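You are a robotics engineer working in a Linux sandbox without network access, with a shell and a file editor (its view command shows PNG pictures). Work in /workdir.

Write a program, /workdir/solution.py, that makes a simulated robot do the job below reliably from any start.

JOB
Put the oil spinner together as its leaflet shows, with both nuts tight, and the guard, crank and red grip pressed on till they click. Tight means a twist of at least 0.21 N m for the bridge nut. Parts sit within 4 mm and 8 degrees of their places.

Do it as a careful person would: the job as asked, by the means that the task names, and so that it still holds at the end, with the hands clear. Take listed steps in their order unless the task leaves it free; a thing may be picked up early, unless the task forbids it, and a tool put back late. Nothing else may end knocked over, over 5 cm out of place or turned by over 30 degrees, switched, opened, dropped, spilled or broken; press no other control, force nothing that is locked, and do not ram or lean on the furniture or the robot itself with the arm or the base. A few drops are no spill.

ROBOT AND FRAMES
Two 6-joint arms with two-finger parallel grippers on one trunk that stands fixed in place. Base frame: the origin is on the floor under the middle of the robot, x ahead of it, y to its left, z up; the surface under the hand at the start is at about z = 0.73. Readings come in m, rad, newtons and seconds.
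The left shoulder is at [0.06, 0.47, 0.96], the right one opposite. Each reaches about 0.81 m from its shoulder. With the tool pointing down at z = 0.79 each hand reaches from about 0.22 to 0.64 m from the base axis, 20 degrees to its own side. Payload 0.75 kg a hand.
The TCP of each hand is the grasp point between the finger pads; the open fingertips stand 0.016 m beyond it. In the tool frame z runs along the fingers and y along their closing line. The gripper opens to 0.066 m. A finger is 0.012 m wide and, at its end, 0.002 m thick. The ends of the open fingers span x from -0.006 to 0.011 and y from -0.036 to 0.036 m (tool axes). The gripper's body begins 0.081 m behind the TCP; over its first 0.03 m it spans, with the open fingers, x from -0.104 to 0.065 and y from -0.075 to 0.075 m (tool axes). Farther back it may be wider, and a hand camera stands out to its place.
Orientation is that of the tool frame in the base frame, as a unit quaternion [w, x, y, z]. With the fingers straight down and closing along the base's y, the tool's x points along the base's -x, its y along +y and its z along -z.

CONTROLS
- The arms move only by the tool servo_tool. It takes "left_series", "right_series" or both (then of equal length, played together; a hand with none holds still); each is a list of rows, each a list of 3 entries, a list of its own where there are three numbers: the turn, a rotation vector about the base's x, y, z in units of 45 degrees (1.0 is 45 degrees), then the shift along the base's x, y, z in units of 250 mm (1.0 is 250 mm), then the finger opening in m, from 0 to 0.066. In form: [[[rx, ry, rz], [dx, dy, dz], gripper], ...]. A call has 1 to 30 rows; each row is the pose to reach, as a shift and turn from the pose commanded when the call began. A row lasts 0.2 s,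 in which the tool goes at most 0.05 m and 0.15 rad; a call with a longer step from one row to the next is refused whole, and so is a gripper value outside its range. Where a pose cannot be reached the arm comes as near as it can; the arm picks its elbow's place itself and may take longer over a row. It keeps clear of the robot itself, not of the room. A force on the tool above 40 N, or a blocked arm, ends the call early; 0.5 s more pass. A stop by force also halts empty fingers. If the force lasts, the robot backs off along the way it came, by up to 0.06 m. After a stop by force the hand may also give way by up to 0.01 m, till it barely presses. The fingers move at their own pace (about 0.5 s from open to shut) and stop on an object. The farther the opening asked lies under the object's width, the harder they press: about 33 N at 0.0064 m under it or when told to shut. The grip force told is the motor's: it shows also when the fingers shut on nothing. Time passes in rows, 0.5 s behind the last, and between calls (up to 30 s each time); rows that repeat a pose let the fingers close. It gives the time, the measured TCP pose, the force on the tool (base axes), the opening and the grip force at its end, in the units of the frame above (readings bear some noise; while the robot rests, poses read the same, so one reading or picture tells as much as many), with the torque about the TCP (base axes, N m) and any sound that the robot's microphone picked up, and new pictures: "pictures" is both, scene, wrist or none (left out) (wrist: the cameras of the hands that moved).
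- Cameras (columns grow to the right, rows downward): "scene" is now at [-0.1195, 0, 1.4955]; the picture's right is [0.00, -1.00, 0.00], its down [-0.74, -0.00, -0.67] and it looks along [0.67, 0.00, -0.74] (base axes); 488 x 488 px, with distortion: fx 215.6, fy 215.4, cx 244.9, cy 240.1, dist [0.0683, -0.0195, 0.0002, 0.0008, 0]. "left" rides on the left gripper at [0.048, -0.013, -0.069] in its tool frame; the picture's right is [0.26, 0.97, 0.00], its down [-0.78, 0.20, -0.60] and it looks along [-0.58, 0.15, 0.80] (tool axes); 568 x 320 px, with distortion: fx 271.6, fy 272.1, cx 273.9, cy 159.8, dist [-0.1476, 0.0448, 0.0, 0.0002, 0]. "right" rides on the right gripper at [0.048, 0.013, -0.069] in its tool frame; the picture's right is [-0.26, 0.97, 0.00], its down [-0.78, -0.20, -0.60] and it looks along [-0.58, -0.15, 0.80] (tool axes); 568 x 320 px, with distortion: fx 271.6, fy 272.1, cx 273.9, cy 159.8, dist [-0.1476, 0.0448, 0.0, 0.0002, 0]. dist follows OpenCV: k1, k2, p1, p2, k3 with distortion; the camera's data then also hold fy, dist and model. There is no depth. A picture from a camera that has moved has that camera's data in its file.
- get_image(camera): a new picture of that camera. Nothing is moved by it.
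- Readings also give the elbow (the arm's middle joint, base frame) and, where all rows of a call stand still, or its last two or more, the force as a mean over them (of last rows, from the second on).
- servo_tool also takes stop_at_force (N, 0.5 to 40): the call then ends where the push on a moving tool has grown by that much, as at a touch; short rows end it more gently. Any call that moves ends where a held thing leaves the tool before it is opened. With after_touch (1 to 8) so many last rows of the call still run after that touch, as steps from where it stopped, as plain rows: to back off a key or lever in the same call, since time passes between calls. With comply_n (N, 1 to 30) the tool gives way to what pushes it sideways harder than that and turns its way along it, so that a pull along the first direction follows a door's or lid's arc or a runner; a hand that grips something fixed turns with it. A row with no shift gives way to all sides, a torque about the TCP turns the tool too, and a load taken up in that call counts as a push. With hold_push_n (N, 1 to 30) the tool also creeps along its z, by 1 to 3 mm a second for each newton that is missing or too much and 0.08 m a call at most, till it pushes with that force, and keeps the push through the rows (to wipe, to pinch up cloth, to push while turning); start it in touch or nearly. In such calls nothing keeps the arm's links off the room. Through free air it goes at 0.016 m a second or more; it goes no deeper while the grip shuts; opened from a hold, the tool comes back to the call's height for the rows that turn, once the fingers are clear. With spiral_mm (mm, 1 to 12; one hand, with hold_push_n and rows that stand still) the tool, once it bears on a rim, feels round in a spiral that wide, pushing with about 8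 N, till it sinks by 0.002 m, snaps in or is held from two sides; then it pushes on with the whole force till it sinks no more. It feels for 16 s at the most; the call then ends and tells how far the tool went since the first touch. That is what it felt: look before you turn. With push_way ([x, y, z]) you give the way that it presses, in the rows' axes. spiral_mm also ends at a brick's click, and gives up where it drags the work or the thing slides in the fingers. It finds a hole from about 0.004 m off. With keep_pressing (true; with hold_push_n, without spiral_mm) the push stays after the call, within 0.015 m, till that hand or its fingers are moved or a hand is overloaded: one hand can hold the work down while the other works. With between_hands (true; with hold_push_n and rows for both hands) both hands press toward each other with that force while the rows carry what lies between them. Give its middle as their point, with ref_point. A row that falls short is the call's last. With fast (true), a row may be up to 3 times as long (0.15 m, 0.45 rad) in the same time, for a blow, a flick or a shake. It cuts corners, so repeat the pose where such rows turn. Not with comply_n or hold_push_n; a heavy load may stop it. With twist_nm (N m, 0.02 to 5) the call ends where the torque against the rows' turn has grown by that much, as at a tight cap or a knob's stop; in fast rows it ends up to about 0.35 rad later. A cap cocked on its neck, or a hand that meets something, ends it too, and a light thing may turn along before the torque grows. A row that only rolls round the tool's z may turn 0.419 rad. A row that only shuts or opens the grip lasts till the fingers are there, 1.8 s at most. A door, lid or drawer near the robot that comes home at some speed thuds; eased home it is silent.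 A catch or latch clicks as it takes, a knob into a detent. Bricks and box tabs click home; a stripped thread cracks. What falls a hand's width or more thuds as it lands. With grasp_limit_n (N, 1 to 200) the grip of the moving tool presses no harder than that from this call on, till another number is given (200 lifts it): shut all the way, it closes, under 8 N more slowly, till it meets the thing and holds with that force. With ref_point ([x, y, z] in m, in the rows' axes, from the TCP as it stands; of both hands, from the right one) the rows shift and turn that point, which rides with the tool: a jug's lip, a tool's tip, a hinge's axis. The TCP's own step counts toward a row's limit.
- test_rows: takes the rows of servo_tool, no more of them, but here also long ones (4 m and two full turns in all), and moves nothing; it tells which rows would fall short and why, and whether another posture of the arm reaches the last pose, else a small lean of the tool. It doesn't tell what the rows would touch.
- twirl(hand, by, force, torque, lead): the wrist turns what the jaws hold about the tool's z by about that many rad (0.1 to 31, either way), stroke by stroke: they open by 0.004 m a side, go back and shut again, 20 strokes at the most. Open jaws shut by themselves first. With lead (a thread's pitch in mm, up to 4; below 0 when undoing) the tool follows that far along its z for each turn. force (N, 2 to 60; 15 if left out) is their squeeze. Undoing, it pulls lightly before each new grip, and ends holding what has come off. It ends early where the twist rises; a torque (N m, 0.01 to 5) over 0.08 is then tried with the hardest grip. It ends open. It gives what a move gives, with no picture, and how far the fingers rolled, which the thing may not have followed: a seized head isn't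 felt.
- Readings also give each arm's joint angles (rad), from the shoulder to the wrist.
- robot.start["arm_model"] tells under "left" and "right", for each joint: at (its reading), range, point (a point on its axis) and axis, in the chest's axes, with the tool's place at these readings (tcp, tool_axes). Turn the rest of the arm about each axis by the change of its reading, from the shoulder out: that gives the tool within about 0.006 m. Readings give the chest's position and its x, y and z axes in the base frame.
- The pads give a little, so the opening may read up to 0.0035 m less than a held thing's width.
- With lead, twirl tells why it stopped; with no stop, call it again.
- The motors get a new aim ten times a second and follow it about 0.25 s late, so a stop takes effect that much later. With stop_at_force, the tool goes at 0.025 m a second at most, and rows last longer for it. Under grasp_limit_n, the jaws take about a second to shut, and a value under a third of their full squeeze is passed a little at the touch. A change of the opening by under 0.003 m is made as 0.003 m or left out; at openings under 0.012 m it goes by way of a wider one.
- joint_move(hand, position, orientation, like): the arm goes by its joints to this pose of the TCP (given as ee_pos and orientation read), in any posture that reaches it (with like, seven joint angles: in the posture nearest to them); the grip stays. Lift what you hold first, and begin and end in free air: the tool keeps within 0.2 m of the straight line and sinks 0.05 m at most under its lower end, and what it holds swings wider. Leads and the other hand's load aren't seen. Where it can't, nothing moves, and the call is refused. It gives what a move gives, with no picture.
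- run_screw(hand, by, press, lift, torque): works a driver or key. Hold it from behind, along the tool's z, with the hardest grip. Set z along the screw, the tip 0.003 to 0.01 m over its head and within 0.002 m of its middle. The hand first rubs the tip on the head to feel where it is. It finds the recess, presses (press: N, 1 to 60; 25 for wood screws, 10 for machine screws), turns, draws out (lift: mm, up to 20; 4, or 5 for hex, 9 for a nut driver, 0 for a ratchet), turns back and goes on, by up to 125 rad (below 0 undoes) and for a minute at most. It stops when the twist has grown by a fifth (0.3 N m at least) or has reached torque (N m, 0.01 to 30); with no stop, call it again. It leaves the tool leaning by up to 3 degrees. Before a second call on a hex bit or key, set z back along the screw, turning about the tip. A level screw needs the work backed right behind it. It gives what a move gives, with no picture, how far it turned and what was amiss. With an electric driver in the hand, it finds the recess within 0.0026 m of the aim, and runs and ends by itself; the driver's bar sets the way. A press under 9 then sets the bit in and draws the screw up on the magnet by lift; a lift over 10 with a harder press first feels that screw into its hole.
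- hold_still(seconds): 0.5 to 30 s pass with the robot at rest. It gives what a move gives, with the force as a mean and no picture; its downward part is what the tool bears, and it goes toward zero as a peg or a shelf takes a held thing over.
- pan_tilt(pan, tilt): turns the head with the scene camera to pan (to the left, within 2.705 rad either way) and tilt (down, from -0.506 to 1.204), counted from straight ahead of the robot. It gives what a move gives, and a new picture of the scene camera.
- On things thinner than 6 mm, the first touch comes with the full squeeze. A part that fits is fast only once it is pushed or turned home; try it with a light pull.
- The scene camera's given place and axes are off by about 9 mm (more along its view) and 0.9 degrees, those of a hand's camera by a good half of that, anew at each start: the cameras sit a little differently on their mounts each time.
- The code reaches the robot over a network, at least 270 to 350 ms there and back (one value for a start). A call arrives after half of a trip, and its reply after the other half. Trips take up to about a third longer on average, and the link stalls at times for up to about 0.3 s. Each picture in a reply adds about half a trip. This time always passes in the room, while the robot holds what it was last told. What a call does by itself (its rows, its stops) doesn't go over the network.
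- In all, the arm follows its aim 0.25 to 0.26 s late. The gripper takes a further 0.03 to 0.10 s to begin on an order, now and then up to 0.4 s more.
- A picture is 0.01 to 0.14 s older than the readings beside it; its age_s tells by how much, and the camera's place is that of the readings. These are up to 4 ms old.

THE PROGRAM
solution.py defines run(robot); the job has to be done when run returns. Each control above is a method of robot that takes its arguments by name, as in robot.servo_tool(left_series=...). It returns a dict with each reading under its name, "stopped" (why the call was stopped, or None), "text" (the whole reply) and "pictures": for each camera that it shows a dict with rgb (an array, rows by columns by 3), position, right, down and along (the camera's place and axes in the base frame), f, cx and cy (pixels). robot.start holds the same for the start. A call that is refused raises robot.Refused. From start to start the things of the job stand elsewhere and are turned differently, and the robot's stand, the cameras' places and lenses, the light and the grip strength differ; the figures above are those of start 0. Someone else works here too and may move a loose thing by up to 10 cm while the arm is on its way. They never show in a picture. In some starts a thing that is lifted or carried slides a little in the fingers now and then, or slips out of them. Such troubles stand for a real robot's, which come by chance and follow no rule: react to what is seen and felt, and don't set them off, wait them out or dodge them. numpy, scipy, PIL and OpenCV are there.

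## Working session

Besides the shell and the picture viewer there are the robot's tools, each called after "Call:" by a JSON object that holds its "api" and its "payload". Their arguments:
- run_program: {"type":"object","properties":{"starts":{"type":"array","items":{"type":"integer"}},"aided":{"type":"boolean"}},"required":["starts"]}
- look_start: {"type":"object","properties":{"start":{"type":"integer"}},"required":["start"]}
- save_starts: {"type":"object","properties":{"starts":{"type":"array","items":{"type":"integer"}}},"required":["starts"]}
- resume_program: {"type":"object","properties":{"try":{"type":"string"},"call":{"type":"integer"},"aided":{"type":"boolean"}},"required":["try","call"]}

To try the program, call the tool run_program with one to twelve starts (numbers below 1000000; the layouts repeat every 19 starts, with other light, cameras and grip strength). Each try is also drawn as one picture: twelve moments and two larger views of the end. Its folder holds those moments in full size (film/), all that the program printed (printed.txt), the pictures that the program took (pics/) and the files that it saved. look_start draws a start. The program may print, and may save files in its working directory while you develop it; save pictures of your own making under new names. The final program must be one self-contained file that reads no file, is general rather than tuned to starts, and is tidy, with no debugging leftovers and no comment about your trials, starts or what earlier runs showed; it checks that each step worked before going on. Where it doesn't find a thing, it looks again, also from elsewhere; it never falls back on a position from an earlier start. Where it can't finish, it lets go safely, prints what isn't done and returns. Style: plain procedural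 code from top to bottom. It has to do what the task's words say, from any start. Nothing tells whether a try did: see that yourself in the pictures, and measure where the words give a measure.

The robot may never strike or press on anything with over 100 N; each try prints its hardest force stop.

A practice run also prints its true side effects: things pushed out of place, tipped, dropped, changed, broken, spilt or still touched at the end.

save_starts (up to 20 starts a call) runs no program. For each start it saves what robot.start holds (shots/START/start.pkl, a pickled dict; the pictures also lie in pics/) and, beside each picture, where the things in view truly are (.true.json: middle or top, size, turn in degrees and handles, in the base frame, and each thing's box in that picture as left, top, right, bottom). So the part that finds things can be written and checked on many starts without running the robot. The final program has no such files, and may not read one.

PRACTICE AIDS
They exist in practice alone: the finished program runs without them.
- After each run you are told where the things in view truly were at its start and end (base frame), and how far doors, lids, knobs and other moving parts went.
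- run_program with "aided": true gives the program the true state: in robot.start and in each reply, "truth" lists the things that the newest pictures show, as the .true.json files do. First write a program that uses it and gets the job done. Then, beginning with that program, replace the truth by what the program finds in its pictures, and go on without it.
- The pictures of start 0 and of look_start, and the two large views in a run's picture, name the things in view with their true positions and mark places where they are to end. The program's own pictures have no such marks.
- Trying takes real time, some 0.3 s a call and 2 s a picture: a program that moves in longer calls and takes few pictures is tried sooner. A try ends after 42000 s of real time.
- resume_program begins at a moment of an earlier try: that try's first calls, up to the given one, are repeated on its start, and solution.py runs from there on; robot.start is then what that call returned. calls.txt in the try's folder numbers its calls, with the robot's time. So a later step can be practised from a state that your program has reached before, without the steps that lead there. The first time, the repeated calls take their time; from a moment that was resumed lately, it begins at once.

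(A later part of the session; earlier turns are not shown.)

```bash
cd /workdir && cat src/c_kit.py src/e_state.py src/j_run.py
```

```text
# ---------------------------------------------------------------- the kit and the hand

BOARD, TABLE = 0.738, 0.730
POST = 88.3
NUT = {'gates': (178,), 'loose': 171.3, 'turns': 0, 'holds': [(0, 0, 11, 29, 0), (0, 0, 13, 29, 0.6), (0, 0, 15, 29, 1.5)],
       'model': [tube('black', 4.25, 14.6, 4.5, 14.8, bevel=1.2), tube('black', 4.25, 9, 0, 4.5),
                 tube('yellow', 4.25, 8.75, 14.8, 15)]}

# In the leaflet's order, all in mm. seat: the part's place on the base, from the foot of the spindle.
# gates: heights at which it meets a guide on its way down (the base, unless guides names others).
# turns: in how many ways it looks the same when turned about its axis (0: in any). holds: where the pads
# can take it (back, aside, up), its width there and how much worse that is than the best hold.
KIT = {
    'base': {'seat': (0, 0, 0), 'turns': 1, 'model': [
        block('green', (-123.4, 74.5, -104.5, 104.5), 3.5, 10.4), tube('green', 0, 44.7, 11, 44, bevel=1.4),
        tube('grey', 0, 4.85, 44, 112.7, bevel=2), tube('black', 17.5, 21.2, 11.3, 15, -96.2),
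        *[tube('grey', 0, 6.9, 11, 151.6, 0, y) for y in (POST, -POST)],
        *[tube('grey', 0, 3.7, 151.6, 178, 0, y, bevel=1.5) for y in (POST, -POST)],
        *[tube('grey', 0, 2.5, 11, 58.5, -73.4, y, bevel=1.2) for y in (10.7, -10.7)]]},
    'cup': {'seat': (-96.3, 0, 12), 'gates': (50, 18), 'turns': 0, 'holds': [(0, 0, 20, 35, 0)], 'model': [
        lathe('yellow', [(0, 0), (15.9, 0), (17.6, 27), (14.5, 27), (14.5, 3), (0, 3)])]},
    'pan': {'seat': (0, 0, 44), 'gates': (113, 59), 'turns': 1,
            'holds': [(0, 0, 14, 21.6, 0), (0, 0, 16, 21.6, 0.8), (0, 66.2, 16, 3, 3), (0, -66.2, 16, 3, 3)], 'model': [
        lathe('grey', [(10.8, 0), (67.7, 0), (67.7, 28), (64.8, 28), (64.8, 3), (10.8, 3)]),
        tube('grey', 5.4, 10.8, 0, 14.3),
        *[block('grey', (-93.6, -67, *span), 0, top) for *span, top in ((-6.8, -5, 9.9), (-5, 5, 3), (5, 6.8, 9.9))]]},
    'bush': {'seat': (0, 0, 58.3), 'gates': (113,), 'turns': 0, 'holds': [(0, 0, 11, 26, 0), (0, 0, 13, 26, 0.6)],
             'model': [tube('white', 5.45, 13, 0.3, 13.9)]},
    'basket': {'seat': (0, 0, 72.3), 'gates': (113,), 'turns': 0,
               'holds': [(0, 0, 75, 11.8, 0), (0, 0, 90, 11.8, 0.6)], 'model': [
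        lathe('grey', [(0, 0), (53.3, 0), (54, 48.6), (51.6, 48.6), (51.6, 3), (0, 3)]),
        tube('grey', 0, 10, 3, 46), tube('grey', 0, 5.9, 46, 118, bevel=1.5)]},
    'guard': {'seat': (0, 0, 65), 'gates': (121, 72), 'guides': ('pan', 'pan'), 'turns': 0,
              'holds': [(0, side, up, 2.1, 0.3 * (up - 57)) for side in (66.4, -66.4) for up in (57, 60)], 'model': [
        lathe('orange', [(69, 0), (72.7, 0), (72.7, 11.6), (65.3, 11.6), (65.3, 7.4), (69, 7.4)]),
        tube('grey', 65.3, 67.4, 11.6, 66, kind='clear')]},
    'lid': {'seat': (0, 0, 124.1), 'gates': (190,), 'guides': ('basket',), 'turns': 0,
            'holds': [(0, 0, 21, 33.8, 0)], 'model': [
        lathe('orange', [(16.9, 0), (63, 0), (63, 6.5), (67.6, 6.5), (67.6, 9.7), (16.9, 9.7)]),
        tube('orange', 7.4, 16.9, 0, 24)]},
    'bridge': {'seat': (0, 0, 151.6), 'gates': (190, 178), 'turns': 2,
               'holds': [(back, 0, up, 33.8, (back / 40) ** 2 + 0.2 * (up - 11) ** 2)
                         for back in (0, 25, 45, 60) for up in (11, 13, 14.5)], 'model': [
        block('green', (-16.9, 16.9, -103.5, 103.5), 0.3, 11.7),
        *[tube('green', r, r + 3, 0, 12, 0, y, kind='hole') for r, y in ((10.5, 0), (4.8, POST), (4.8, -POST))]]},
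    'right nut': {'seat': (0, -POST, 163.6), **NUT},
    'left nut': {'seat': (0, POST, 163.6), **NUT},
    'bearing': {'seat': (0, 0, 150.8), 'gates': (190, 164), 'guides': ('basket', 'bridge'), 'turns': 0, 'lying': 100,
                'holds': [(0, 0, 17, 30, 0), (0, 0, 13, 30, 1), (0, 0, 10.5, 30, 1.5)], 'model': [
        lathe('yellow', [(6.55, 0), (8.6, 0), (9.7, 1.5), (9.7, 12.8), (15, 12.8), (15, 20.8), (6.55, 20.8)])]},
    'crank': {'seat': (0, 0, 174), 'loose': 181, 'gates': (190,), 'guides': ('basket',), 'turns': 1,
              'holds': [(0, 0, 13, 27.6, 0), (0, 0, 21, 27.6, 1.5)], 'model': [
        tube('black', 0, 13.8, 0, 19.5, bevel=1), block('black', (9, 59.3, -9.8, 9.8), 1.5, 11),
        tube('grey', 0, 3.9, 11, 28, 48.7, bevel=1.2)]},
    'grip': {'seat': (48.7, 0, 186), 'loose': 193, 'gates': (202,), 'guides': ('crank',), 'turns': 0, 'lying': 85,
             'holds': [(0, 0, 26, 24.2, 0), (0, 0, 8, 20, 2.5)], 'model': [
        lathe('red', [(0, 0), (9, 0), (10, 1.2), (10.01, 17.3), (12.15, 24.4), (11.95, 30), (8.6, 33), (0, 33)])]},
}
PARTS = list(KIT)[1:]
NUTS = ('right nut', 'left nut')
FASTENED = ('guard', 'crank', 'grip') + NUTS
SMALL = ('cup', 'bush', 'bearing', 'grip') + NUTS
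CLOUDS = {name: surface(KIT[name]['model']) for name in KIT}
MIDDLES = {name: (cloud.min(0) + cloud.max(0)) / 2 for name, cloud in CLOUDS.items()}
GRASPS = {}
SIZES = {name: np.linalg.norm(cloud - MIDDLES[name], axis=1).max() for name, cloud in CLOUDS.items()}

# The hand in its tool frame. A finger's sections: z, x from and to, y from and to (outward from the pad).
PAD = np.array([3.2, 0, 8.5]) * MM
FINGERTIP = np.array([3.5, 0, 15.3]) * MM
FINGER_EDGE = np.array([10.9, 0, 3.3]) * MM
WIDE = 0.066
FINGER = [(15.3, -1.5, 8.5, 0, 1.8), (-22, -14.5, 16, 3.6, 17.9), (-48, -26, 28, 4, 26), (-79, -26, 26, 4, 26)]
HAND_BODY = [block('black', (-22, 21, -75, 75), -110, -79), block('black', (-39, 22, -26, 26), -165, -88),
             block('black', (20, 65, -23, 23), -91, -68), block('black', (-105, -39, -27, 27), -140, -93),
             block('black', (-36, 36, -36, 36), -230, -150)]
FOREARM_BODY = [block('black', (-32, 32, -32, 32), 0, 300)]
ROBOT_CLOUD = surface([block('black', (90, 174, -600, 600), 790, 834)]
                      + [tube('black', 0, 75, 833, 990, 60, y) for y in (470, -470)], 12 * MM)

# Room that is left to the leaflet's stand behind the base, and to the other kits beside the board.
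SURROUNDINGS = surface([block('white', (118, 120, -260, 260), -8, 265, (208, 210, -260, 260)),
                        block('white', (25, 250, -580, -508), -8, 62), block('white', (70, 250, -800, -580), -8, 175)],
                       12 * MM)


def fingers(opening, pieces=3):
    """The two fingers as blocks, from the tips upward."""
    solids = []
    for low, high in zip(FINGER[1:pieces + 1], FINGER):
        for side in (1, -1):
            bottom, top = [(x0, x1, *sorted(side * (opening / 2 / MM + y) for y in span))
                           for _, x0, x1, *span in (low, high)]
            solids.append(block('black', bottom, low[0], high[0], top, BLOCK_EDGES[4:] if high[0] > 0 else []))
    return solids


HAND_CORNERS = np.concatenate([solid['points'] for solid in fingers(0) + HAND_BODY])


# ---------------------------------------------------------------- the arms and what is known of the room

SHOULDER = {'left': np.array([0.06, 0.47, 0.96]), 'right': np.array([0.06, -0.47, 0.96])}
MIRROR = {'left': np.array([-1, 1, 1, -1, 1, -1.0]), 'right': np.ones(6)}
UPPER_ARM, FOREARM, HAND_LENGTH, BEND = 0.3059, 0.3, 0.1997, 0.196
LOWEST = np.array([-3.054, -1.815, 0.035, -3.054, -1.8326, -3.054])
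HIGHEST = np.array([3.054, 1.2217, 3.1067, 3.054, 2.199, 3.054])

# How far an arm's readings may be off: joint offsets, shift of the arm, fixed error of the tool,
# error of the tool that changes with the posture, sag of the shoulder.
ARM_SCATTER = np.r_[np.array([1.2, 0.6, 0.6, 3, 2, 3]) * DEG, [4 * MM] * 3, [0.7 * MM] * 3, [0.3 * DEG] * 3,
                    [0.5 * MM] * 3, [0.15 * DEG] * 3, 0.7 * DEG]

# All errors and places form one estimate with one covariance; SLOTS tells whose rows are which.
SLOTS = {**{hand: np.arange(22) + 22 * k for k, hand in enumerate(HANDS)},
         **{name: np.arange(6) + 44 + 6 * k for k, name in enumerate(KIT)}}
COVARIANCE = np.zeros((44 + 6 * len(KIT),) * 2)
ARMS = {}       # hand -> readings, errors, camera mount and last command
THINGS = {}     # name -> 'on' (table, base or a hand) and 'pose' (in the frame of that)
ROOM = {}       # the robot, the places to keep out of, the sounds heard


def forearm_pose(hand, joints):
    q = joints * MIRROR[hand]
    return frame(SHOULDER[hand], UP * q[0]) @ about_y(q[1] + BEND) @ frame(UP * UPPER_ARM, (0, q[2] - BEND, 0))


def forward(hand, joints):
    q = joints * MIRROR[hand]
    return (forearm_pose(hand, joints) @ frame(UP * FOREARM, UP * q[3]) @ about_y(q[4])
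            @ frame(UP * HAND_LENGTH, UP * q[5]))


def backward(hand, poses):
    """The joints, elbow up and wrist bent forward, for one pose or many; the arm is straight where it is too far."""
    x, y, z = np.moveaxis(poses[..., :3, 3] - poses[..., :3, 2] * HAND_LENGTH - SHOULDER[hand], -1, 0)
    bend = np.arccos(np.clip((x * x + y * y + z * z - UPPER_ARM ** 2 - FOREARM ** 2) / (2 * UPPER_ARM * FOREARM), -1, 1))
    lean = np.arctan2(np.hypot(x, y), z) - np.arctan2(FOREARM * np.sin(bend), UPPER_ARM + FOREARM * np.cos(bend))
    waist = np.arctan2(y, x)
    a, b = waist[..., None], (lean + bend)[..., None]
    ahead = np.cos(a) * poses[..., 0, :3] + np.sin(a) * poses[..., 1, :3]
    aside = np.cos(a) * poses[..., 1, :3] - np.sin(a) * poses[..., 0, :3]
    under = np.cos(b) * ahead - np.sin(b) * poses[..., 2, :3]
    along_arm = np.sin(b) * ahead + np.cos(b) * poses[..., 2, :3]
    return MIRROR[hand] * np.stack([waist, lean - BEND, bend + BEND, np.arctan2(aside[..., 2], under[..., 2]),
                                    np.arccos(np.clip(along_arm[..., 2], -1, 1)),
                                    np.arctan2(along_arm[..., 1], -along_arm[..., 0])], -1)


def joint_errors(errors, joints):
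    stretch = 0.5 * (np.sin(joints[..., 1:2] + BEND) + np.sin(joints[..., 1:2] + joints[..., 2:3])) - 0.5
    return errors[:6] + stretch * (0, errors[21], 0, 0, 0, 0)


def tool_error(errors):
    return frame(errors[9:12] + errors[15:18], errors[12:15] + errors[18:21])


def tool_pose(hand, arm=None, change=0):
    """Where the tool truly is at the arm's readings."""
    arm, errors = arm or ARMS[hand], ARMS[hand]['errors'] + change
    return (frame(errors[6:9]) @ forward(hand, arm['joints'] + joint_errors(errors, arm['joints']))
            @ arm['rest'] @ tool_error(errors))


def joints_for(hand, pose):
    """The readings at which the tool truly has this pose."""
    errors = ARMS[hand]['errors']
    joints = backward(hand, frame(-errors[6:9]) @ pose @ inverse(tool_error(errors)))
    return joints - joint_errors(errors, joints)


def pose_at(hand, joints):
    return tool_pose(hand, {'joints': joints, 'rest': np.eye(4)})


def take_readings(reply):
    ROOM['clicks'] += any(sound in str(reply.get('heard')) for sound in ('snap', 'click'))
    for hand, arm in ARMS.items():
        if hand + '_joint angles' in reply:
            w, x, y, z = reply[hand + '_orientation']
            read = frame(reply[hand + '_ee_pos'], Rotation.from_quat([x, y, z, w]).as_matrix())
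            arm['joints'] = np.delete(np.array(reply[hand + '_joint angles']), 2)
            arm['rest'] = inverse(forward(hand, arm['joints'])) @ read
            arm['opening'] = reply[hand + '_opening']
            arm['force'] = np.array(reply.get(hand + '_mean force', reply[hand + '_ft_force']))
            arm['torque'] = np.array(reply[hand + '_wrist_torque'])
    return reply


def holding(hand):
    return next((name for name, thing in THINGS.items() if thing['on'] == hand), None)


def things_on(support):
    return [name for name, thing in THINGS.items() if thing['on'] == support]


def varied(name, change):
    """A thing's pose on its support, shifted and turned (about the pads, or its middle)."""
    thing = THINGS[name]
    pivot = PAD if thing['on'] in HANDS else carry(thing['pose'], MIDDLES[name])
    return nudged(thing['pose'], change[SLOTS[name][:3]], change[SLOTS[name][3:]], pivot)


def pose_of(name, tools=None, change=np.zeros(len(COVARIANCE))):
    support = THINGS[name]['on']
    if support in HANDS:
        return (tools[support] if tools else tool_pose(support)) @ varied(name, change)
    return (pose_of('base', tools, change) if support == 'base' else np.eye(4)) @ varied(name, change)


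def middle_of(name):
    return carry(pose_of(name), MIDDLES[name])


def doubt(name, shift, turn, spin=np.zeros(3)):
    """Allows for a thing to have moved by so many mm and degrees along and about its support's axes, and one more."""
    rows = SLOTS[name]
    COVARIANCE[rows, rows] += np.r_[np.ones(3) * shift * MM, np.ones(3) * turn * DEG] ** 2 + 1e-12
    COVARIANCE[np.ix_(rows[3:], rows[3:])] += np.outer(spin, spin) * DEG ** 2


def believe(name, support, pose, shift, turn):
    THINGS[name] = {'on': support, 'pose': pose}
    COVARIANCE[SLOTS[name]] = COVARIANCE[:, SLOTS[name]] = 0
    doubt(name, shift, turn)


def hand_view(hand):
    """A new picture of a hand's camera, with the readings that go with it and the hand's own fingers masked."""
    view = new_view(ROOM['robot'].get_image(camera=hand)['pictures'][hand])
    view.update(hand=hand, arms={each: dict(ARMS[each]) for each in HANDS})
    mask_fingers(view)
    return view


def scene_view():
    picture = ROOM['robot'].get_image(camera='scene')['pictures']['scene']
    left, _, right = np.linalg.svd(np.stack([picture['right'], picture['down'], picture['along']], 1))
    return {**new_view(picture), 'pose': frame(picture['position'], left @ right)}


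def forget_postures(view):
    """Lets what was learnt of the tools' passing errors fade by how far the arms have moved since."""
    for hand, arm in ARMS.items():
        joints, rows = view['arms'][hand]['joints'], SLOTS[hand][15:21]
        keep = np.exp(-np.abs(joints - arm['seen at']) @ (2, 2, 2, 1, 1, 0.5) - 0.02)
        COVARIANCE[rows] *= keep
        COVARIANCE[:, rows] *= keep
        COVARIANCE[rows, rows] += (1 - keep ** 2) * ARM_SCATTER[15:21] ** 2
        arm['errors'][15:21] *= keep
        arm['seen at'] = joints


def mask_fingers(view):
    covered = np.zeros(view['open'].shape, np.uint8)
    for solid in fingers(view['arms'][view['hand']]['opening']):
        corners = carry(inverse(ARMS[view['hand']]['mount']), solid['points'])
        slices = np.linspace(corners[:4], corners[4:], 5)
        for pair in np.concatenate([slices[:-1], slices[1:]], 1):
            if pair[:, 2].min() > 0.01:
                cv2.fillConvexPoly(covered, cv2.convexHull(project(view, pair).astype(np.int32)), 1)
    view['open'] = cv2.dilate(covered, np.ones((7, 7), np.uint8)) == 0


def camera_pose(view):
    if 'hand' not in view:
        return view['pose']
    return tool_pose(view['hand'], view['arms'][view['hand']]) @ ARMS[view['hand']]['mount']


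def in_line(eye, name, other):
    """Whether the other thing may hide some of the named one."""
    a, b = middle_of(name) - eye, middle_of(other) - eye
    far, near = np.linalg.norm(a), np.linalg.norm(b)
    return (near - SIZES[other] < far + SIZES[name]
            and np.linalg.norm(a / far - b / near) < 1.2 * (SIZES[name] / far + SIZES[other] / near))


def weigh(views, names):
    """Fits the named things and the arms' errors to hand pictures, and tells how well the first fits; changes nothing."""
    entries, rows = [], [SLOTS[name] for name in names]
    for k, view in enumerate(views):
        eye, other = camera_pose(view)[:3, 3], OTHER[view['hand']]
        entries += [(k, name, KIT[name]['model'], float(name in names)) for name in THINGS
                    if any(in_line(eye, wanted, name) for wanted in names)]
        at_work = np.linalg.norm(tool_pose(other, view['arms'][other])[:3, 3] - eye) < 0.3
        entries += [(k, other, fingers(view['arms'][other]['opening']) + HAND_BODY, 0.5)] * int(at_work)
        rows += [SLOTS[view['hand']]] + [SLOTS[other]] * int(at_work or holding(other) in names)
    rows = np.unique(np.concatenate(rows))
    root = np.linalg.cholesky(COVARIANCE[np.ix_(rows, rows)])
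    basis = np.linalg.solve(root, COVARIANCE[rows]).T

    def poses_of(x):
        change = basis @ x
        tools = [{hand: tool_pose(hand, view['arms'][hand], change[SLOTS[hand]]) for hand in HANDS} for view in views]
        eyes = [inverse(both[view['hand']] @ ARMS[view['hand']]['mount']) for both, view in zip(tools, views)]
        return [eyes[k] @ (tools[k][name] if name in HANDS else pose_of(name, tools[k], change))
                for k, name, _, _ in entries]

    x, covariance, marks = fit([(views[k], model, weight) for k, _, model, weight in entries], poses_of, len(rows))
    amount, edge, colour = marks[[entry[1] == names[0] for entry in entries]].sum(0)
    return {'change': basis @ x, 'learnt': basis @ (np.eye(len(x)) - covariance) @ basis.T,
            'edges': edge / (amount + 6), 'colour': colour / (amount + 1e-9), 'surprise': x @ x}


def merit(trial):
    return trial['edges'] - 0.003 * trial['surprise']


def adopt(trial):
    for hand in HANDS:
        ARMS[hand]['errors'] = ARMS[hand]['errors'] + trial['change'][SLOTS[hand]]
    for name in THINGS:
        THINGS[name]['pose'] = varied(name, trial['change'])
    COVARIANCE[:] -= trial['learnt']


def observe(views, names, least=0.5, jump=None):
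    """Learns from the pictures if they show the first of the named things about where it is thought to be.

    It may also have made a jump of so many mm and degrees, if that suits the pictures clearly better.
    """
    forget_postures(views[-1])
    trial, steady = weigh(views, names), COVARIANCE.copy()
    if jump and merit(trial) < 0.84:
        doubt(names[0], *jump)
        jumped = weigh(views, names)
        if merit(jumped) > max(merit(trial) + 0.04, 0.58):
            trial = jumped
        else:
            COVARIANCE[:] = steady
    if merit(trial) >= least:
        adopt(trial)
    for view in views:
        view['maps'].clear()
    return merit(trial) >= least


# ---------------------------------------------------------------- the job

def leave_off():
    """Puts down what is still held, and takes both hands away."""
    for hand in HANDS:
        try:
            if holding(hand):
                recover(holding(hand))
            free_hands()
            park(hand)
        except (RuntimeError, ROOM['robot'].Refused) as error:
            print(f'while leaving off: {error}')


def run(robot):
    done = []
    try:
        wake_up(robot)
        install('grip', to_seat=False)  # lying on its side, it could roll off the table
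        for name in PARTS:
            install(name)
            done.append(name)
        expect(inspect('bridge'), 'the spinner is not to be seen')
        done = [name for name in done if in_seat(name)]
    except (RuntimeError, robot.Refused) as error:
        print(f'giving up: {error}')
    leave_off()
    missing = [name for name in PARTS if name not in done]
    print('not done: ' + ', '.join(missing) if missing else 'the spinner is put together')
```

```bash
cd /workdir && cat dev/hooks.py dev/j_a.py dev/j_full.py dev/mk.sh dev/l.sh dev/tr.sh; cat dev/truth.py | head -60
```

```text
# ================================================================ dev hooks
import pickle, time, os, traceback, copy
np.set_printoptions(precision=1, suppress=True, linewidth=220)
_stream = open('dev.pkl', 'wb')
class Stream(list):
    def __init__(s, kind): s.kind = kind
    def append(s, record):
        pickle.dump((s.kind, record), _stream); _stream.flush()
        if s: s[-1] = None
        list.append(s, record)
DEV = {**{k: Stream(k) for k in ('calls', 'views', 'obs', 'marks')}, 'truth': {}, 'n': 0, 't0': time.time(), 'tag': '', 'log': open('log.txt', 'w')}

def note(*a):
    print(f"[{DEV['n']}]", *a, file=DEV['log'], flush=True)

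class Spy:
    def __init__(s, robot): s.r = robot; s.start = robot.start; s.Refused = robot.Refused
    def __getattr__(s, k):
        def call(**kw):
            r = getattr(s.r, k)(**kw); DEV['n'] += 1
            if r.get('truth'):
                DEV['things'] = r['truth']['things'] if isinstance(r['truth'], dict) else r['truth']
                for t in DEV['things']:
                    if t['name'] in TRUE_NAMES and t['name'] != 'bridge nut':
                        n = TRUE_NAMES[t['name']]; old = DEV['truth'].get(n); DEV['truth'][n] = t
                        if old and THINGS.get(n, {}).get('on') not in HANDS and np.linalg.norm(np.subtract(old['centre'], t['centre'])) > 0.0035: note('MOVED', n, old['centre'], t['centre'], 'tilt', t['tilt'])
            odd = {a: b for a, b in r.items() if not a.startswith(('left_', 'right_')) and 'allow a turn' not in a and a not in ('text', 't', 'pictures', 'truth', 'taken', 'chest position', 'chest axes', 'head pan, tilt', 'stops so far') and b}
            if odd: note('ODD', str(odd)[:170]); trace('ODD', str(odd)[:100])
            DEV['calls'].append(dict(n=DEV['n'], k=k, tag=[f.name for f in traceback.extract_stack()[-7:-1]], r={a: b for a, b in r.items() if a not in ('pictures', 'text')}, aim={h: ARMS[h].get('aim') for h in ARMS}))
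            return r
        return call

def pack(view):
    if 'id' not in view:
        view['id'] = len(DEV['views'])
        DEV['views'].append({**{k: view[k] for k in ('focal', 'centre', 'dist', 'hand', 'arms', 'pose', 'id') if k in view}, 'n': DEV['n'], 'things': DEV.get('things'),
                             'png': cv2.imencode('.png', view['image'].astype(np.uint8))[1]})
    return view['id']

def snapshot():
    return dict(copy.deepcopy(dict(arms=ARMS, things=THINGS, cov=COVARIANCE)), room={k: copy.copy(v) for k, v in ROOM.items() if k not in ('robot', 'survey')})

def versus(name):
    if name not in THINGS: return ''
    m = middle_of(name); t = DEV['truth'].get(name)
    if name in NUTS: t = min([t for t in DEV.get('things', []) if t['name'] == 'bridge nut'], key=lambda t: np.linalg.norm(t['centre'] - m), default=None)
    p = pose_of(name); s = f"{name}@{THINGS[name]['on']} {m * 1000} tilt {np.arccos(np.clip(p[2, 2], -1, 1)) / DEG:.1f}"
    if KIT[name]['turns']: s += f" yaw {bearing_of(p[:3, 0]) / DEG:.1f}"
    if t: s += f" | err {(m - t['centre']) * 1000} T{t['tilt']} Y{wrapped((t['yaw'] + 90) * DEG) / DEG:.0f}"
    return s

def hook(f):
    g = globals()[f.__name__[2:]]
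    globals()[f.__name__[2:]] = lambda *a, **k: f(g, *a, **k)

@hook
def h_hand_view(g, hand):
    v = g(hand); pack(v); return v
@hook
def h_scene_view(g):
    v = g(); pack(v); return v
@hook
def h_weigh(g, *a, **k):
    r = g(*a, **k); DEV.setdefault('trial', r); return r
@hook
def h_adopt(g, trial):
    DEV['jumped'] = trial is not DEV['trial']; DEV['trial'] = trial; g(trial)
@hook
def h_observe(g, views, names, *a, **k):
    DEV.pop('trial', None); DEV['jumped'] = False; before = snapshot(); t = time.time(); ok = g(views, names, *a, **k); tr = DEV['trial']
    DEV['obs'].append(dict(f='observe', views=[pack(v) for v in views], names=list(names), a=a, k=k, before=before, after=snapshot(), change=tr['change'], ok=ok))
    note(f"obs{len(DEV['obs']) - 1}", ''.join(v['hand'][0] for v in views), 'ok' if ok else 'FAIL', f"{names[0]}:{tr['edges']:.2f}" + ' JUMP' * DEV['jumped'], f"x2={tr['surprise']:.0f} {time.time() - t:.1f}s", versus(names[0]))
    return ok
@hook
def h_recognise(g, name, views, guess):
    before = snapshot(); t = time.time(); s = g(name, views, guess)
    DEV['obs'].append(dict(f='recognise', views=[pack(v) for v in views], names=[name], guess=guess, before=before, after=snapshot(), ok=True))
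    note(f"obs{len(DEV['obs']) - 1} recognise {s:.2f} {time.time() - t:.1f}s", versus(name)); return s
@hook
def h_spot(g, name, views, *a):
    before = snapshot(); t = time.time(); r = g(name, views, *a)
    DEV['obs'].append(dict(f='spot', a=a, views=[pack(v) for v in views], names=[name], before=before, after=before, ok=True))
    note(f"obs{len(DEV['obs']) - 1} spot {name} {time.time() - t:.1f}s", *[f'{s:.2f}{carry(p, MIDDLES[name])[:2] * 1000}' for s, p in r]); return r

_print = print
def print(*a, **k):
    if 'file' not in k: note('PRINT', *a)
    _print(*a, **k)
class Enough(Exception): pass
def dev_run(robot, job):
    try:
        job(Spy(robot))
    except Exception:
        print(traceback.format_exc()[-300:]); note(traceback.format_exc())
    finally:
        import resource
        note(f"real {time.time() - DEV['t0']:.0f}s from {time.strftime('%X', time.gmtime(DEV['t0']))} cpu {time.process_time():.0f}s mem {resource.getrusage(0).ru_maxrss // 1000}")

def short(v): return '[' + ' '.join(f'{x:.1f}' for x in v) + ']'
def trace(*a): print(f"[{DEV['n']}]", *a, file=DEV.setdefault('trace', open('trace.txt', 'a')), flush=True)
@hook
def h_steer(g, hand, pose, *a, **k):
    before = tool_pose(hand); g(hand, pose, *a, **k); arm = ARMS[hand]
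    n = holding(hand); pt = THINGS[n]['pose'][:3, 3] if n else PAD
    m, t = miss(hand, pose, pt)
    trace(hand[0], traceback.extract_stack()[-3].name, 'want', short((carry(pose, pt) - carry(before, pt)) * 1000), 'miss', short(m * 1000), f'{t / DEG:.1f}d z={(carry(tool_pose(hand), pt)[2] - BOARD) * 1000:.1f}', 'F', short(arm['force']), f'push {a[0]} ' + tru(n or 'guard') if a and a[0] else '')
def traced(fname):
    g = globals()[fname]
    def f(hand, *a, **k):
        before = tool_pose(hand); r = g(hand, *a, **k); arm = ARMS[hand]
        trace(hand[0], fname.upper(), 'moved', short(miss(hand, before, PAD)[0] * 1000), f"open {arm['opening'] * 1000:.1f}", 'F', short(arm['force']), 'T', np.round(arm['torque'] * 100), 'lag', np.round((arm['aim'] - arm['joints'] - sag(hand, arm['joints'])) * 1000).astype(int))
        return r
    globals()[fname] = f
for fname in ('ease', 'set_grip'): traced(fname)
@hook
def h_plan_move(g, name, *a):
    t = time.time(); r = g(name, *a)
    if r:
        txt = ''
        for st in r[:2]:
            tool = st['tool']
            txt += f" | strain {strain(st['postures']).max():.1f} az {bearing_of(tool[:3, 2] - tool[:3, 0]) / DEG:.0f} slant {np.arccos(min(1, -tool[2, 2])) / DEG:.0f} at {short(st['pose'][:3, 3] * 1000)}"
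        note('PLAN', name, r[0]['hand'], 'seat' if r[1]['seat'] else 'spot', txt, f'{time.time() - t:.1f}s')
    return r
def logged(fname):
    g = globals()[fname]
    def f(*a, **k):
        DEV.setdefault('marks', []).append(dict(n=DEV['n'], f=fname, args=copy.deepcopy([{x: y for x, y in v.items() if x != 'cloud'} if isinstance(v, dict) else v for v in a]), state=snapshot()))
        who = a[0]['name'] if a and isinstance(a[0], dict) else a[0] if a else ''
        note(f"mark{len(DEV['marks']) - 1} >>", fname, who); trace('>>', fname, who)
        r = g(*a, **k)
        if np.ndim(r) == 0 and r is not None and r is not True and r is not np.True_: note('<<', fname, r if not isinstance(r, float) else f'{r * 1000:.1f}')
        return r
    globals()[fname] = f
for fname in ('install', 'take', 'put_down', 'bring_over', 'slide_on', 'let_go', 'put_on', 'press_home', 'screw_down', 'press_guard', 'inspect', 'recover'):
    if fname in globals(): logged(fname)

@hook
def h_twist_on(g, hand):
    r = g(hand); arm = ARMS[hand]; t = [x for x in DEV.get('things', []) if x['name'] == 'bridge nut']
    t = min(t, key=lambda x: np.linalg.norm(x['centre'] - tool_pose(hand)[:3, 3])) if t else {}
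    trace(f"TWIST {r:.2f} open {arm['opening'] * 1000:.1f} T {np.round(arm['torque'] * 100)} roll {arm['torque'] @ tool_pose(hand)[:3, 2] * 100:.0f} nut {t.get('centre')} {t.get('yaw')} " + tru('base'))
    return r
def resume_state(robot, blob):
    import base64, zlib
    m = pickle.loads(zlib.decompress(base64.b64decode(blob))); s = m['state']
    ARMS.update(s['arms']); THINGS.update(s['things']); COVARIANCE[:] = s['cov']; ROOM.update(s['room']); ROOM['robot'] = robot
    ROOM.setdefault('fast', set()); [(a.setdefault('at work', None), a.setdefault('width', np.inf)) for a in ARMS.values()]
    for a in ARMS.values(): a['aim'] = a['aim'] - a.pop('bias', 0)
    old = {h: ARMS[h]['joints'] for h in HANDS}; take_readings(robot.start); DEV['n'] = m['n']
    for name in PARTS: GRASPS[name] = list_grasps(name)
    note('resumed; joints differ by', [np.round((ARMS[h]['joints'] - old[h]) * 1000) for h in HANDS])
    return m['args']

def tru(*names):
    return ' '.join(f"{n}{[int(round(v * 1000)) for v in DEV['truth'][n]['centre']]}T{DEV['truth'][n]['tilt']}" for n in names if n in DEV['truth'])
def end_mark():
    DEV.setdefault('marks', []).append(dict(n=DEV['n'], f='end', args=[], state=snapshot())); note(f"mark{len(DEV['marks']) - 1} end")

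def job(robot):
    wake_up(robot)
    for name in THINGS: note('FOUND', versus(name))
    install('grip', False)
    end_mark()

def run(robot):
    dev_run(robot, job)

_run = run
def run(robot):
    dev_run(robot, _run)
#!/bin/bash
# mk.sh JOB [RUN MARK]: builds the dev solution; with RUN MARK embeds that state as BLOB for resume_program
cd /workdir && cat src/*.py dev/truth.py dev/hooks.py dev/$1.py > solution.py
if [ -n "$2" ]; then python - $2 $3 <<'P' >> solution.py
import sys,glob,pickle,base64,zlib
a,_,b=sys.argv[1].partition('_'); d=glob.glob(f'/workdir/runs/{int(a):03d}_start{b or "*"}')[0]
sys.path.insert(0,'/workdir/dev'); from rd import read_run
m=read_run(sys.argv[1])['marks'][int(sys.argv[2])]
for x in m['args']:
    if isinstance(x,dict) and 'joints' in x: x['joints']=None; x['cost']=None
print('BLOB =',repr(base64.b64encode(zlib.compress(pickle.dumps(m)))))
print(d,'call',m['n'],m['f'],file=sys.stderr)
P
fi
python -m py_compile solution.py && rm -rf __pycache__
#!/bin/bash
# l.sh RUN from to : shortest log
/workdir/dev/lg.sh "$@" | grep -v "mark.*\(put_on\|bring\|take\)" | sed -E 's/ x2=[0-9]+//; s/( (cup|pan|bush|basket|guard|lid|bridge|base|right nut|left nut|bearing|crank):[0-9.]+)( (cup|pan|bush|basket|guard|lid|bridge|base|right nut|left nut|bearing|crank):[0-9.]+)+/\1/; s/strain/s/g' | cut -c1-150
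#!/bin/bash
d=$(ls -d /workdir/runs/$(printf %03d ${1%%_*})_start$([[ $1 == *_* ]] && echo ${1##*_} || echo '*') | head -1)
awk -v f=${2:-0} -v t=${3:-99999} '/^\[/{n=substr($1,2)+0; if(n>=f && n<=t) print}' $d/trace.txt | grep -v "ODD .'stops so far'" | sed -E 's/\[ +/[/g; s/  +/ /g' | cut -c1-150

TRUE_NAMES={'drip cup':'cup','oil pan':'pan','thrust bush':'bush','spin basket':'basket','spinner lid':'lid','bridge bar':'bridge','top bearing':'bearing','splash guard':'guard','bridge nut':'nut','crank':'crank','crank grip':'grip','spinner base':'base'}
def true_things(things):
    out={}; nuts=sorted([t for t in things if t['name']=='bridge nut'],key=lambda t:t['centre'][1])
    for t in things:
        n=TRUE_NAMES.get(t['name'])
        if n is None: continue
        if n=='nut': n=NUTS[nuts.index(t)]
        out[n]=t
    return out
def true_pose(n,t):
    yaw=(t['yaw']+90)*DEG
    R=about_z(yaw)
    if t['tilt']>50: R=about_z(yaw+180*DEG)@about_y(t['tilt']*DEG)
    return frame(np.array(t['centre'])-carry(R,MIDDLES[n]))@R
def layout_truth(s):
    import json
    return true_things(json.load(open(f'/workdir/shots/{s%19}/pics/000_scene.true.json'))['things'])
```

```bash
cd /workdir && cat src/f_plan.py
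```

```text
# ---------------------------------------------------------------- planning

def cheapest(options, further_cost, tries=60):
    """Of (cost, choice) pairs the best one once further_cost(choice) is added, which is asked only where it matters."""
    best = (np.inf, None)
    for count, (cost, choice) in enumerate(sorted(options, key=lambda option: option[0])):
        if cost + 0.1 >= best[0] or count >= tries:
            break
        cost += further_cost(choice)
        if cost < best[0]:
            best = (cost, choice)
    return best


def strain(joints):
    """How awkward postures are: nearly straight at elbow or wrist, or near a joint's end. Endless if too much so."""
    bend, wrist, room = joints[..., 2] - BEND, joints[..., 4], np.minimum(joints - LOWEST, HIGHEST - joints).min(-1)
    cost = (3 * ramp(bend, 0.75, 0.22) ** 2 + 1.5 * ramp(wrist, 0.6, 0.25) ** 2 + 1.5 * ramp(room, 0.35, 0.06) ** 2
            + 0.08 * (joints[..., 3] ** 2 + joints[..., 5] ** 2))
    return np.where((bend < 0.22) | (wrist < 0.25) | (room < 0.06), np.inf, cost)


def obstacles(hand, skip=None):
    """The points that a hand has to keep off; those of the other hand are left out if no hand is named."""
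    clouds = [ROBOT_CLOUD, *ROOM['keep out']]
    clouds += [carry(pose_of(name), CLOUDS[name]) for name in THINGS if name != skip and THINGS[name]['on'] != hand]
    if hand:
        other = ARMS[OTHER[hand]]
        skin = surface(fingers(other['opening']) + HAND_BODY, 10 * MM)
        clouds += [carry(pose, skin) for pose in [tool_pose(OTHER[hand])] + other['claims']]
    return np.ascontiguousarray(np.concatenate(clouds).T)


def hand_gaps(hand, joints, model, cloud, floor):
    """The room that is left at the fingertips, and round the rest of the hand and the forearm."""
    pose = pose_at(hand, joints)
    heights = np.array([solid['points'] for solid in model]) @ pose[2, :3] + pose[2, 3]
    gaps = np.minimum(gaps_to(model, pose, cloud), heights.min(1) - floor)
    if pose[0, 3] < 0.35:  # the robot guards its own body by its commands, not by where the hand truly is
        gaps = np.minimum(gaps, gaps_to(model, frame((-3 * MM, 0, -4 * MM)) @ forward(hand, joints), ROBOT_CLOUD.T))
    return gaps[:2].min(), min(gaps[2:].min(), gaps_to(FOREARM_BODY, forearm_pose(hand, joints), cloud)[0])


def lifted_posture(hand, joints, level, pull):
    """The posture with the tool raised to a level and drawn toward the shoulder."""
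    pose = pose_at(hand, joints)
    wrist = pose[:3, 3] - pose[:3, 2] * HAND_LENGTH - SHOULDER[hand]
    height, out = wrist[2] + max(level - pose[2, 3], 0.03), np.hypot(*wrist[:2])
    share = min(max(out - pull, min(out, 0.3)), np.sqrt(0.6 ** 2 - height ** 2)) / out
    lifted = joints_for(hand, frame(np.r_[wrist[:2] * share, height] - wrist) @ pose)
    return lifted if strain(lifted) < np.inf and abs(lifted[3] - joints[3]) < 1 else np.r_[lifted[:3], joints[3:]]


def between(hand, start, goal, step):
    """Postures from start (left out) to goal, no point of the hand going farther than about step at a time."""
    poses = np.array([forward(hand, joints) for joints in np.linspace(start, goal, 5)])
    moves = np.diff(poses, axis=0)
    longest = np.maximum(np.linalg.norm(moves[:, :3, 3], axis=1), 0.2 * np.linalg.norm(moves[:, :3, :3], axis=(1, 2)))
    return list(np.linspace(start, goal, int(4 * longest.max() / step) + 2)[1:])


def plan_route(hand, goal, opening):
    """The corners of a way to the goal posture that keeps the hand and its load off everything, or None."""
    start, load = ARMS[hand]['joints'], holding(hand)
    model, cloud = fingers(opening) + HAND_BODY, obstacles(hand)

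    def room_at(joints):
        pose, gaps = pose_at(hand, joints), list(hand_gaps(hand, joints, model, cloud, ROOM['floor']))
        if load:
            carried = pose @ THINGS[load]['pose']
            gaps += [gaps_to(KIT[load]['model'], carried, cloud).min(),
                     (CLOUDS[load] @ carried[2, :3]).min() + carried[2, 3] - ROOM['floor']]
        return pose[:3, 3], np.array(gaps)

    ends = [room_at(start), room_at(goal)]

    def risk(corners):
        total = 0
        for a, b in zip([start] + corners, corners):
            for joints in between(hand, a, b, 25 * MM):
                place, gaps = room_at(joints)
                wanted = np.min([room - 2 * MM + 0.25 * np.linalg.norm(place - end) for end, room in ends], 0)
                total += np.sum((np.maximum(np.minimum(wanted, 28 * MM) - gaps, 0) / (10 * MM)) ** 2)
                if (gaps < np.minimum(np.minimum(ends[0][1], ends[1][1]) - 4 * MM, 2 * MM)).any():
                    return np.inf
        return total

    routes = [[goal]] + [[lifted_posture(hand, start, level, first), lifted_posture(hand, goal, level, last), goal]
                         for level in (0.85, 0.91, 0.97, 1.03, 1.1)
                         for first, last in ((0, 0), (0.07, 0), (0, 0.07), (0.15, 0.15))]
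    return cheapest([(np.abs(np.diff([start] + route, axis=0)).sum(0) @ (1, 1, 0.5, 0.2, 0.2, 0.1), route)
                     for route in routes], risk)[1]


def plan_viewpoint(hand, target, distance, slope, heading=None):
    """A free posture that shows the target from about so far, looking down at a slope along a heading, or None."""
    heading = bearing_of(target - SHOULDER[hand]) if heading is None else heading
    model, cloud, mount = fingers(WIDE) + HAND_BODY, obstacles(hand), ARMS[hand]['mount']
    screens = [(KIT[name]['model'], inverse(pose_of(name))) for name in THINGS
               if np.linalg.norm(middle_of(name) - target) > SIZES[name] + 5 * MM]
    screens.append((HAND_BODY, inverse(tool_pose(OTHER[hand]))))
    costs, cameras = zip(*[(2 * aside ** 2 + 4 * steeper ** 2 + 3 * (farther - 1),
                            frame(target, UP * (heading + aside)) @ about_y(np.pi / 2 + slope + steeper)
                            @ frame(-UP * distance * farther, (0, 12 * DEG, 0)))
                           for aside in np.arange(-90, 91, 15) * DEG for farther in (1, 1.15, 1.35, 1.7, 2.2, 3)
                           for steeper in np.arange(-50, 41, 10) * DEG if 0 < slope + steeper < 110 * DEG])
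    postures = joints_for(hand, np.array(cameras) @ about_z(np.pi / 2) @ inverse(mount))

    def hindrance(joints):
        gap = min(hand_gaps(hand, joints, model, cloud, ROOM['floor']))
        eye = (pose_at(hand, joints) @ mount)[:3, 3]
        hidden = any(hidden_by(solids, carry(back, [target]), carry(back, eye))[0] for solids, back in screens)
        return np.inf if gap < 18 * MM else 2 * ramp(gap, 30 * MM, 18 * MM) + 5 * hidden

    return cheapest(zip(costs + 0.5 * strain(postures), postures), hindrance, 400)[1]


def list_grasps(name):
    """Tool poses in the part's frame, by kind (hold and lean) and heading, with each kind's cost and width."""
    headings = (90, 270) if name == 'bridge' else range(0, 360, 10)
    leans = range(-180, 180, 5) if name in SMALL else range(-60, 61, 5)
    poses, costs, widths = zip(*[(frame(np.array([-back, aside, up]) * MM) @ about_y(np.pi - lean * DEG) @ frame(-PAD),
                                  cost, width) for back, aside, up, width, cost in KIT[name]['holds'] for lean in leans])
    return {'tools': np.array([about_z(heading * DEG) for heading in headings]) @ np.array(poses)[:, None],
            'costs': np.array(costs), 'widths': np.array(widths) * MM}


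def backed_off(tools):
    """Where the open hand waits before it takes a part and after it has let go."""
    return frame(UP * 20 * MM) @ tools @ frame(-UP * 22 * MM)


def seat_of(name, height=None):
    """A part's pose in its seat, or at a height (mm) on its way there, as told by the thing that guides it."""
    part = KIT[name]
    place = np.r_[part['seat'][:2], height or part['seat'][2]]
    guide = part.get('guides', ['base'])[-1 if place[2] < part['gates'][-1] + 8 else 0]
    guide = guide if guide in things_on('base') else 'base'
    return frame(carry(pose_of(guide), (place - KIT[guide]['seat']) * MM), pose_of('base')[:3, :3])


def new_stand(name, hand, pose, seat=False, bother=0, swing=()):
    """All grasps of one hand on a part that lies, or is to lie, at this pose, with the cost of the arm's posture."""
    if name not in GRASPS:
        GRASPS[name] = list_grasps(name)
    tools = pose @ GRASPS[name]['tools']
    passed = [tools, backed_off(tools)]
    if seat:
        rise = (KIT[name]['gates'][0] - KIT[name]['seat'][2] + 12) * MM
        passed += [frame(UP * rise * share) @ tools for share in (0.5, 1)]
    passed += [pose @ about_z(angle * DEG) @ GRASPS[name]['tools'] for angle in swing]
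    joints = joints_for(hand, np.array(passed))
    slant = np.arccos(np.clip(-tools[..., 2, 2], -1, 1))
    cost = (strain(joints).max(0) + GRASPS[name]['costs'][:, None] + bother + 4 * tools[..., 2, 1] ** 2
            + (1 + len(swing)) * (slant / (50 * DEG)) ** 2)
    floor = floor_under(name, pose)
    lowest = (tools[..., 2, :3] @ HAND_CORNERS.T).min(-1) + tools[..., 2, 3]
    barred = (slant > 72 * DEG) | (lowest < floor + 0.5 * MM) | (np.ptp(joints, axis=0).max(-1) > 2.5)
    return {'name': name, 'hand': hand, 'pose': pose, 'seat': seat, 'joints': joints, 'floor': floor, 'crowding': {},
            'cost': np.where(barred, np.inf, cost)}


def floor_under(name, pose):
    """How low the fingers may go beside a part: to the table only if it lies flat there, clear of the board."""
    leaning = 0.2 < abs(pose[2, 2]) < 0.99 or name not in SMALL
    return BOARD if leaning else np.clip(carry(pose, CLOUDS[name])[:, 2].min(), TABLE, BOARD)


def opening_for(stand, grasp):
    width = GRASPS[stand['name']]['widths'][grasp[0]]
    return width + (14 if not stand['seat'] else 10 if width > 6 * MM else 6) * MM


def crowding(stand, grasp):
    """The cost of the little room that the hand has with this grasp."""
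    hand = stand['hand']
    if 'cloud' not in stand:
        own = carry(stand['pose'], CLOUDS[stand['name']])[:0 if stand['seat'] else None]
        place = stand['pose'][:3, 3]
        stand['cloud'] = within(np.c_[obstacles(None, stand['name']), own.T], place - 0.33, place + 0.33)
    if grasp not in stand['crowding']:
        cost, model = 0, fingers(opening_for(stand, grasp)) + HAND_BODY
        for joints in stand['joints'][(slice(None), *grasp)]:
            if cost < np.inf:
                tips, body = hand_gaps(hand, joints, model, stand['cloud'], stand['floor'])
                cost = max(cost, np.inf if tips < 0.5 * MM or body < 3 * MM else
                           2 * ramp(tips, 3.5 * MM, 0.5 * MM) ** 2 + 6 * ramp(body, 14 * MM, 3 * MM) ** 3)
        stand['crowding'][grasp] = cost
    return stand['crowding'][grasp]


def alike_grasps(stand):
    """The stand's costs and grasps in rows; the grasps of a row are the same but for the part's symmetry."""
    kinds, headings = stand['cost'].shape
    alike = KIT[stand['name']]['turns'] or headings
    return stand['cost'].reshape(-1, alike), np.moveaxis(np.indices((kinds, headings)), 0, -1).reshape(-1, alike, 2)


def best_grasp(stand, row):
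    costs, grasps = alike_grasps(stand)
    return cheapest(zip(costs[row], map(tuple, grasps[row])), lambda grasp: crowding(stand, grasp))


def chosen(stand, row):
    """The stand with the best grasp of a row: its tool pose, the openings and the postures that the arm passes."""
    grasp, grasps = best_grasp(stand, row)[1], GRASPS[stand['name']]
    expect(grasp, f"no hand has room to handle the {stand['name']}")
    return {**{key: stand[key] for key in ('name', 'hand', 'pose', 'seat')}, 'row': row,
            'tool': stand['pose'] @ grasps['tools'][grasp], 'width': grasps['widths'][grasp[0]],
            'opening': opening_for(stand, grasp), 'postures': stand['joints'][(slice(None), *grasp)]}


def carry_options(starts, goals):
    return [(cost, (start, goal, row)) for start in starts for goal in goals if start['hand'] == goal['hand']
            for row, cost in enumerate(alike_grasps(start)[0].min(1) + alike_grasps(goal)[0].min(1)) if cost < np.inf]


def plan_carry(starts, goals):
    """The cost, and the two stands and the row of grasps, of the best way to bring a part from one pose to another."""
    def further_cost(choice):
        cost = 0
        for stand in choice[:2]:
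            if cost < np.inf:
                cost += best_grasp(stand, choice[2])[0] - alike_grasps(stand)[0][choice[2]].min()
        return cost
    return cheapest(carry_options(starts, goals), further_cost, 400)


def free_spots(name):
    """Places amid the kit's first layout, hence on the board, with room for this part and the fingers round it."""
    grid = np.array([(x, y) for x in np.arange(0.24, 0.7, 0.01) for y in np.arange(-0.5, 0.6, 0.01)])
    radius = np.linalg.norm(CLOUDS[name][:, :2] - MIDDLES[name][:2], axis=1).max()
    inside = np.array([cv2.pointPolygonTest(ROOM['board'], tuple(point), True) for point in grid])
    room = np.minimum(cKDTree(obstacles(None, name)[:2].T).query(grid)[0], inside + 0.03) - radius
    spots = []
    while room.max() > 0.012 and len(spots) < 10:
        spots.append((3 * ramp(room.max(), 0.045, 0.012) ** 2, grid[room.argmax()]))
        room[np.linalg.norm(grid - spots[-1][1], axis=1) < 0.07] = 0
    return spots


def resting(name, place, turn, floor=BOARD):
    """The pose of a part that is turned so, has its middle over a place and touches the floor."""
    middle = carry(turn, MIDDLES[name])
    return frame((place[0] - middle[0], place[1] - middle[1], floor - (CLOUDS[name] @ turn[2, :3]).min())) @ turn


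def plan_move(name, to_seat=True):
    """The next carry for a part: to its seat, or to a free spot from where a hand gets it there better."""
    starts = [new_stand(name, hand, pose_of(name)) for hand in HANDS]
    seats = [new_stand(name, hand, seat_of(name), True) for hand in HANDS]
    direct = plan_carry(starts, seats) if to_seat else (np.inf, None)
    choice = direct[1] if direct[0] < 7 else plan_detour(name, starts, seats, direct[0]) or direct[1]
    expect(choice, f'no hand has room to take the {name}')
    return chosen(choice[0], choice[2]), chosen(choice[1], choice[2])


def plan_set_down(name, hand, row):
    """A free spot for a part that is in the hand already."""
    stands = [new_stand(name, hand, resting(name, spot, about_z(angle * DEG)), bother=tightness)
              for tightness, spot in free_spots(name) for angle in range(0, 360, 30 if KIT[name]['turns'] else 360)]
    expect(stands, f'there is no room to put the {name} down')
    return chosen(min(stands, key=lambda stand: best_grasp(stand, row)[0]), row)


def plan_hold(name):
    """The best grasp on a part that is at its seat already."""
    seats = [new_stand(name, hand, seat_of(name), True, swing=(-40, 40) if name in NUTS else ()) for hand in HANDS]
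    choice = plan_carry(seats, seats)[1]
    expect(choice, f'no hand has room to hold the {name}')
    stand = chosen(*choice[1:])
    rise = frame(pose_of(name)[:3, 3] - stand['pose'][:3, 3])
    return {**stand, 'pose': rise @ stand['pose'], 'tool': rise @ stand['tool']}


def plan_detour(name, starts, seats, most):
    """The first carry of the best way to the seat by a free spot, or None if that costs too much."""
    now = pose_of(name)
    yaws = [about_z(angle * DEG) for angle in range(0, 360, 30)]
    turns = [(0, turn) for turn in (yaws if KIT[name]['turns'] else yaws[:1])]
    turns += [(4, yaw @ about_y(KIT[name].get('lying', 95) * DEG)) for yaw in yaws if name in SMALL and now[2, 2] < 0.6]
    options = []
    for tightness, spot in free_spots(name):
        for bother, turn in turns:
            stops = [new_stand(name, hand, resting(name, spot, turn)) for hand in HANDS]
            there, on = [min([cost for cost, _ in carry_options(*leg)] + [most])
                         for leg, most in (((starts, stops), np.inf), ((stops, seats), 25))]
            options.append((3 + tightness + bother + there + on, (stops, there + on)))
    cost, choice = cheapest(options, lambda option: plan_carry(starts, option[0])[0] - option[1]
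                            + min(plan_carry(option[0], seats)[0], 25), 14)
    return plan_carry(starts, choice[0])[1] if cost < most else None
```

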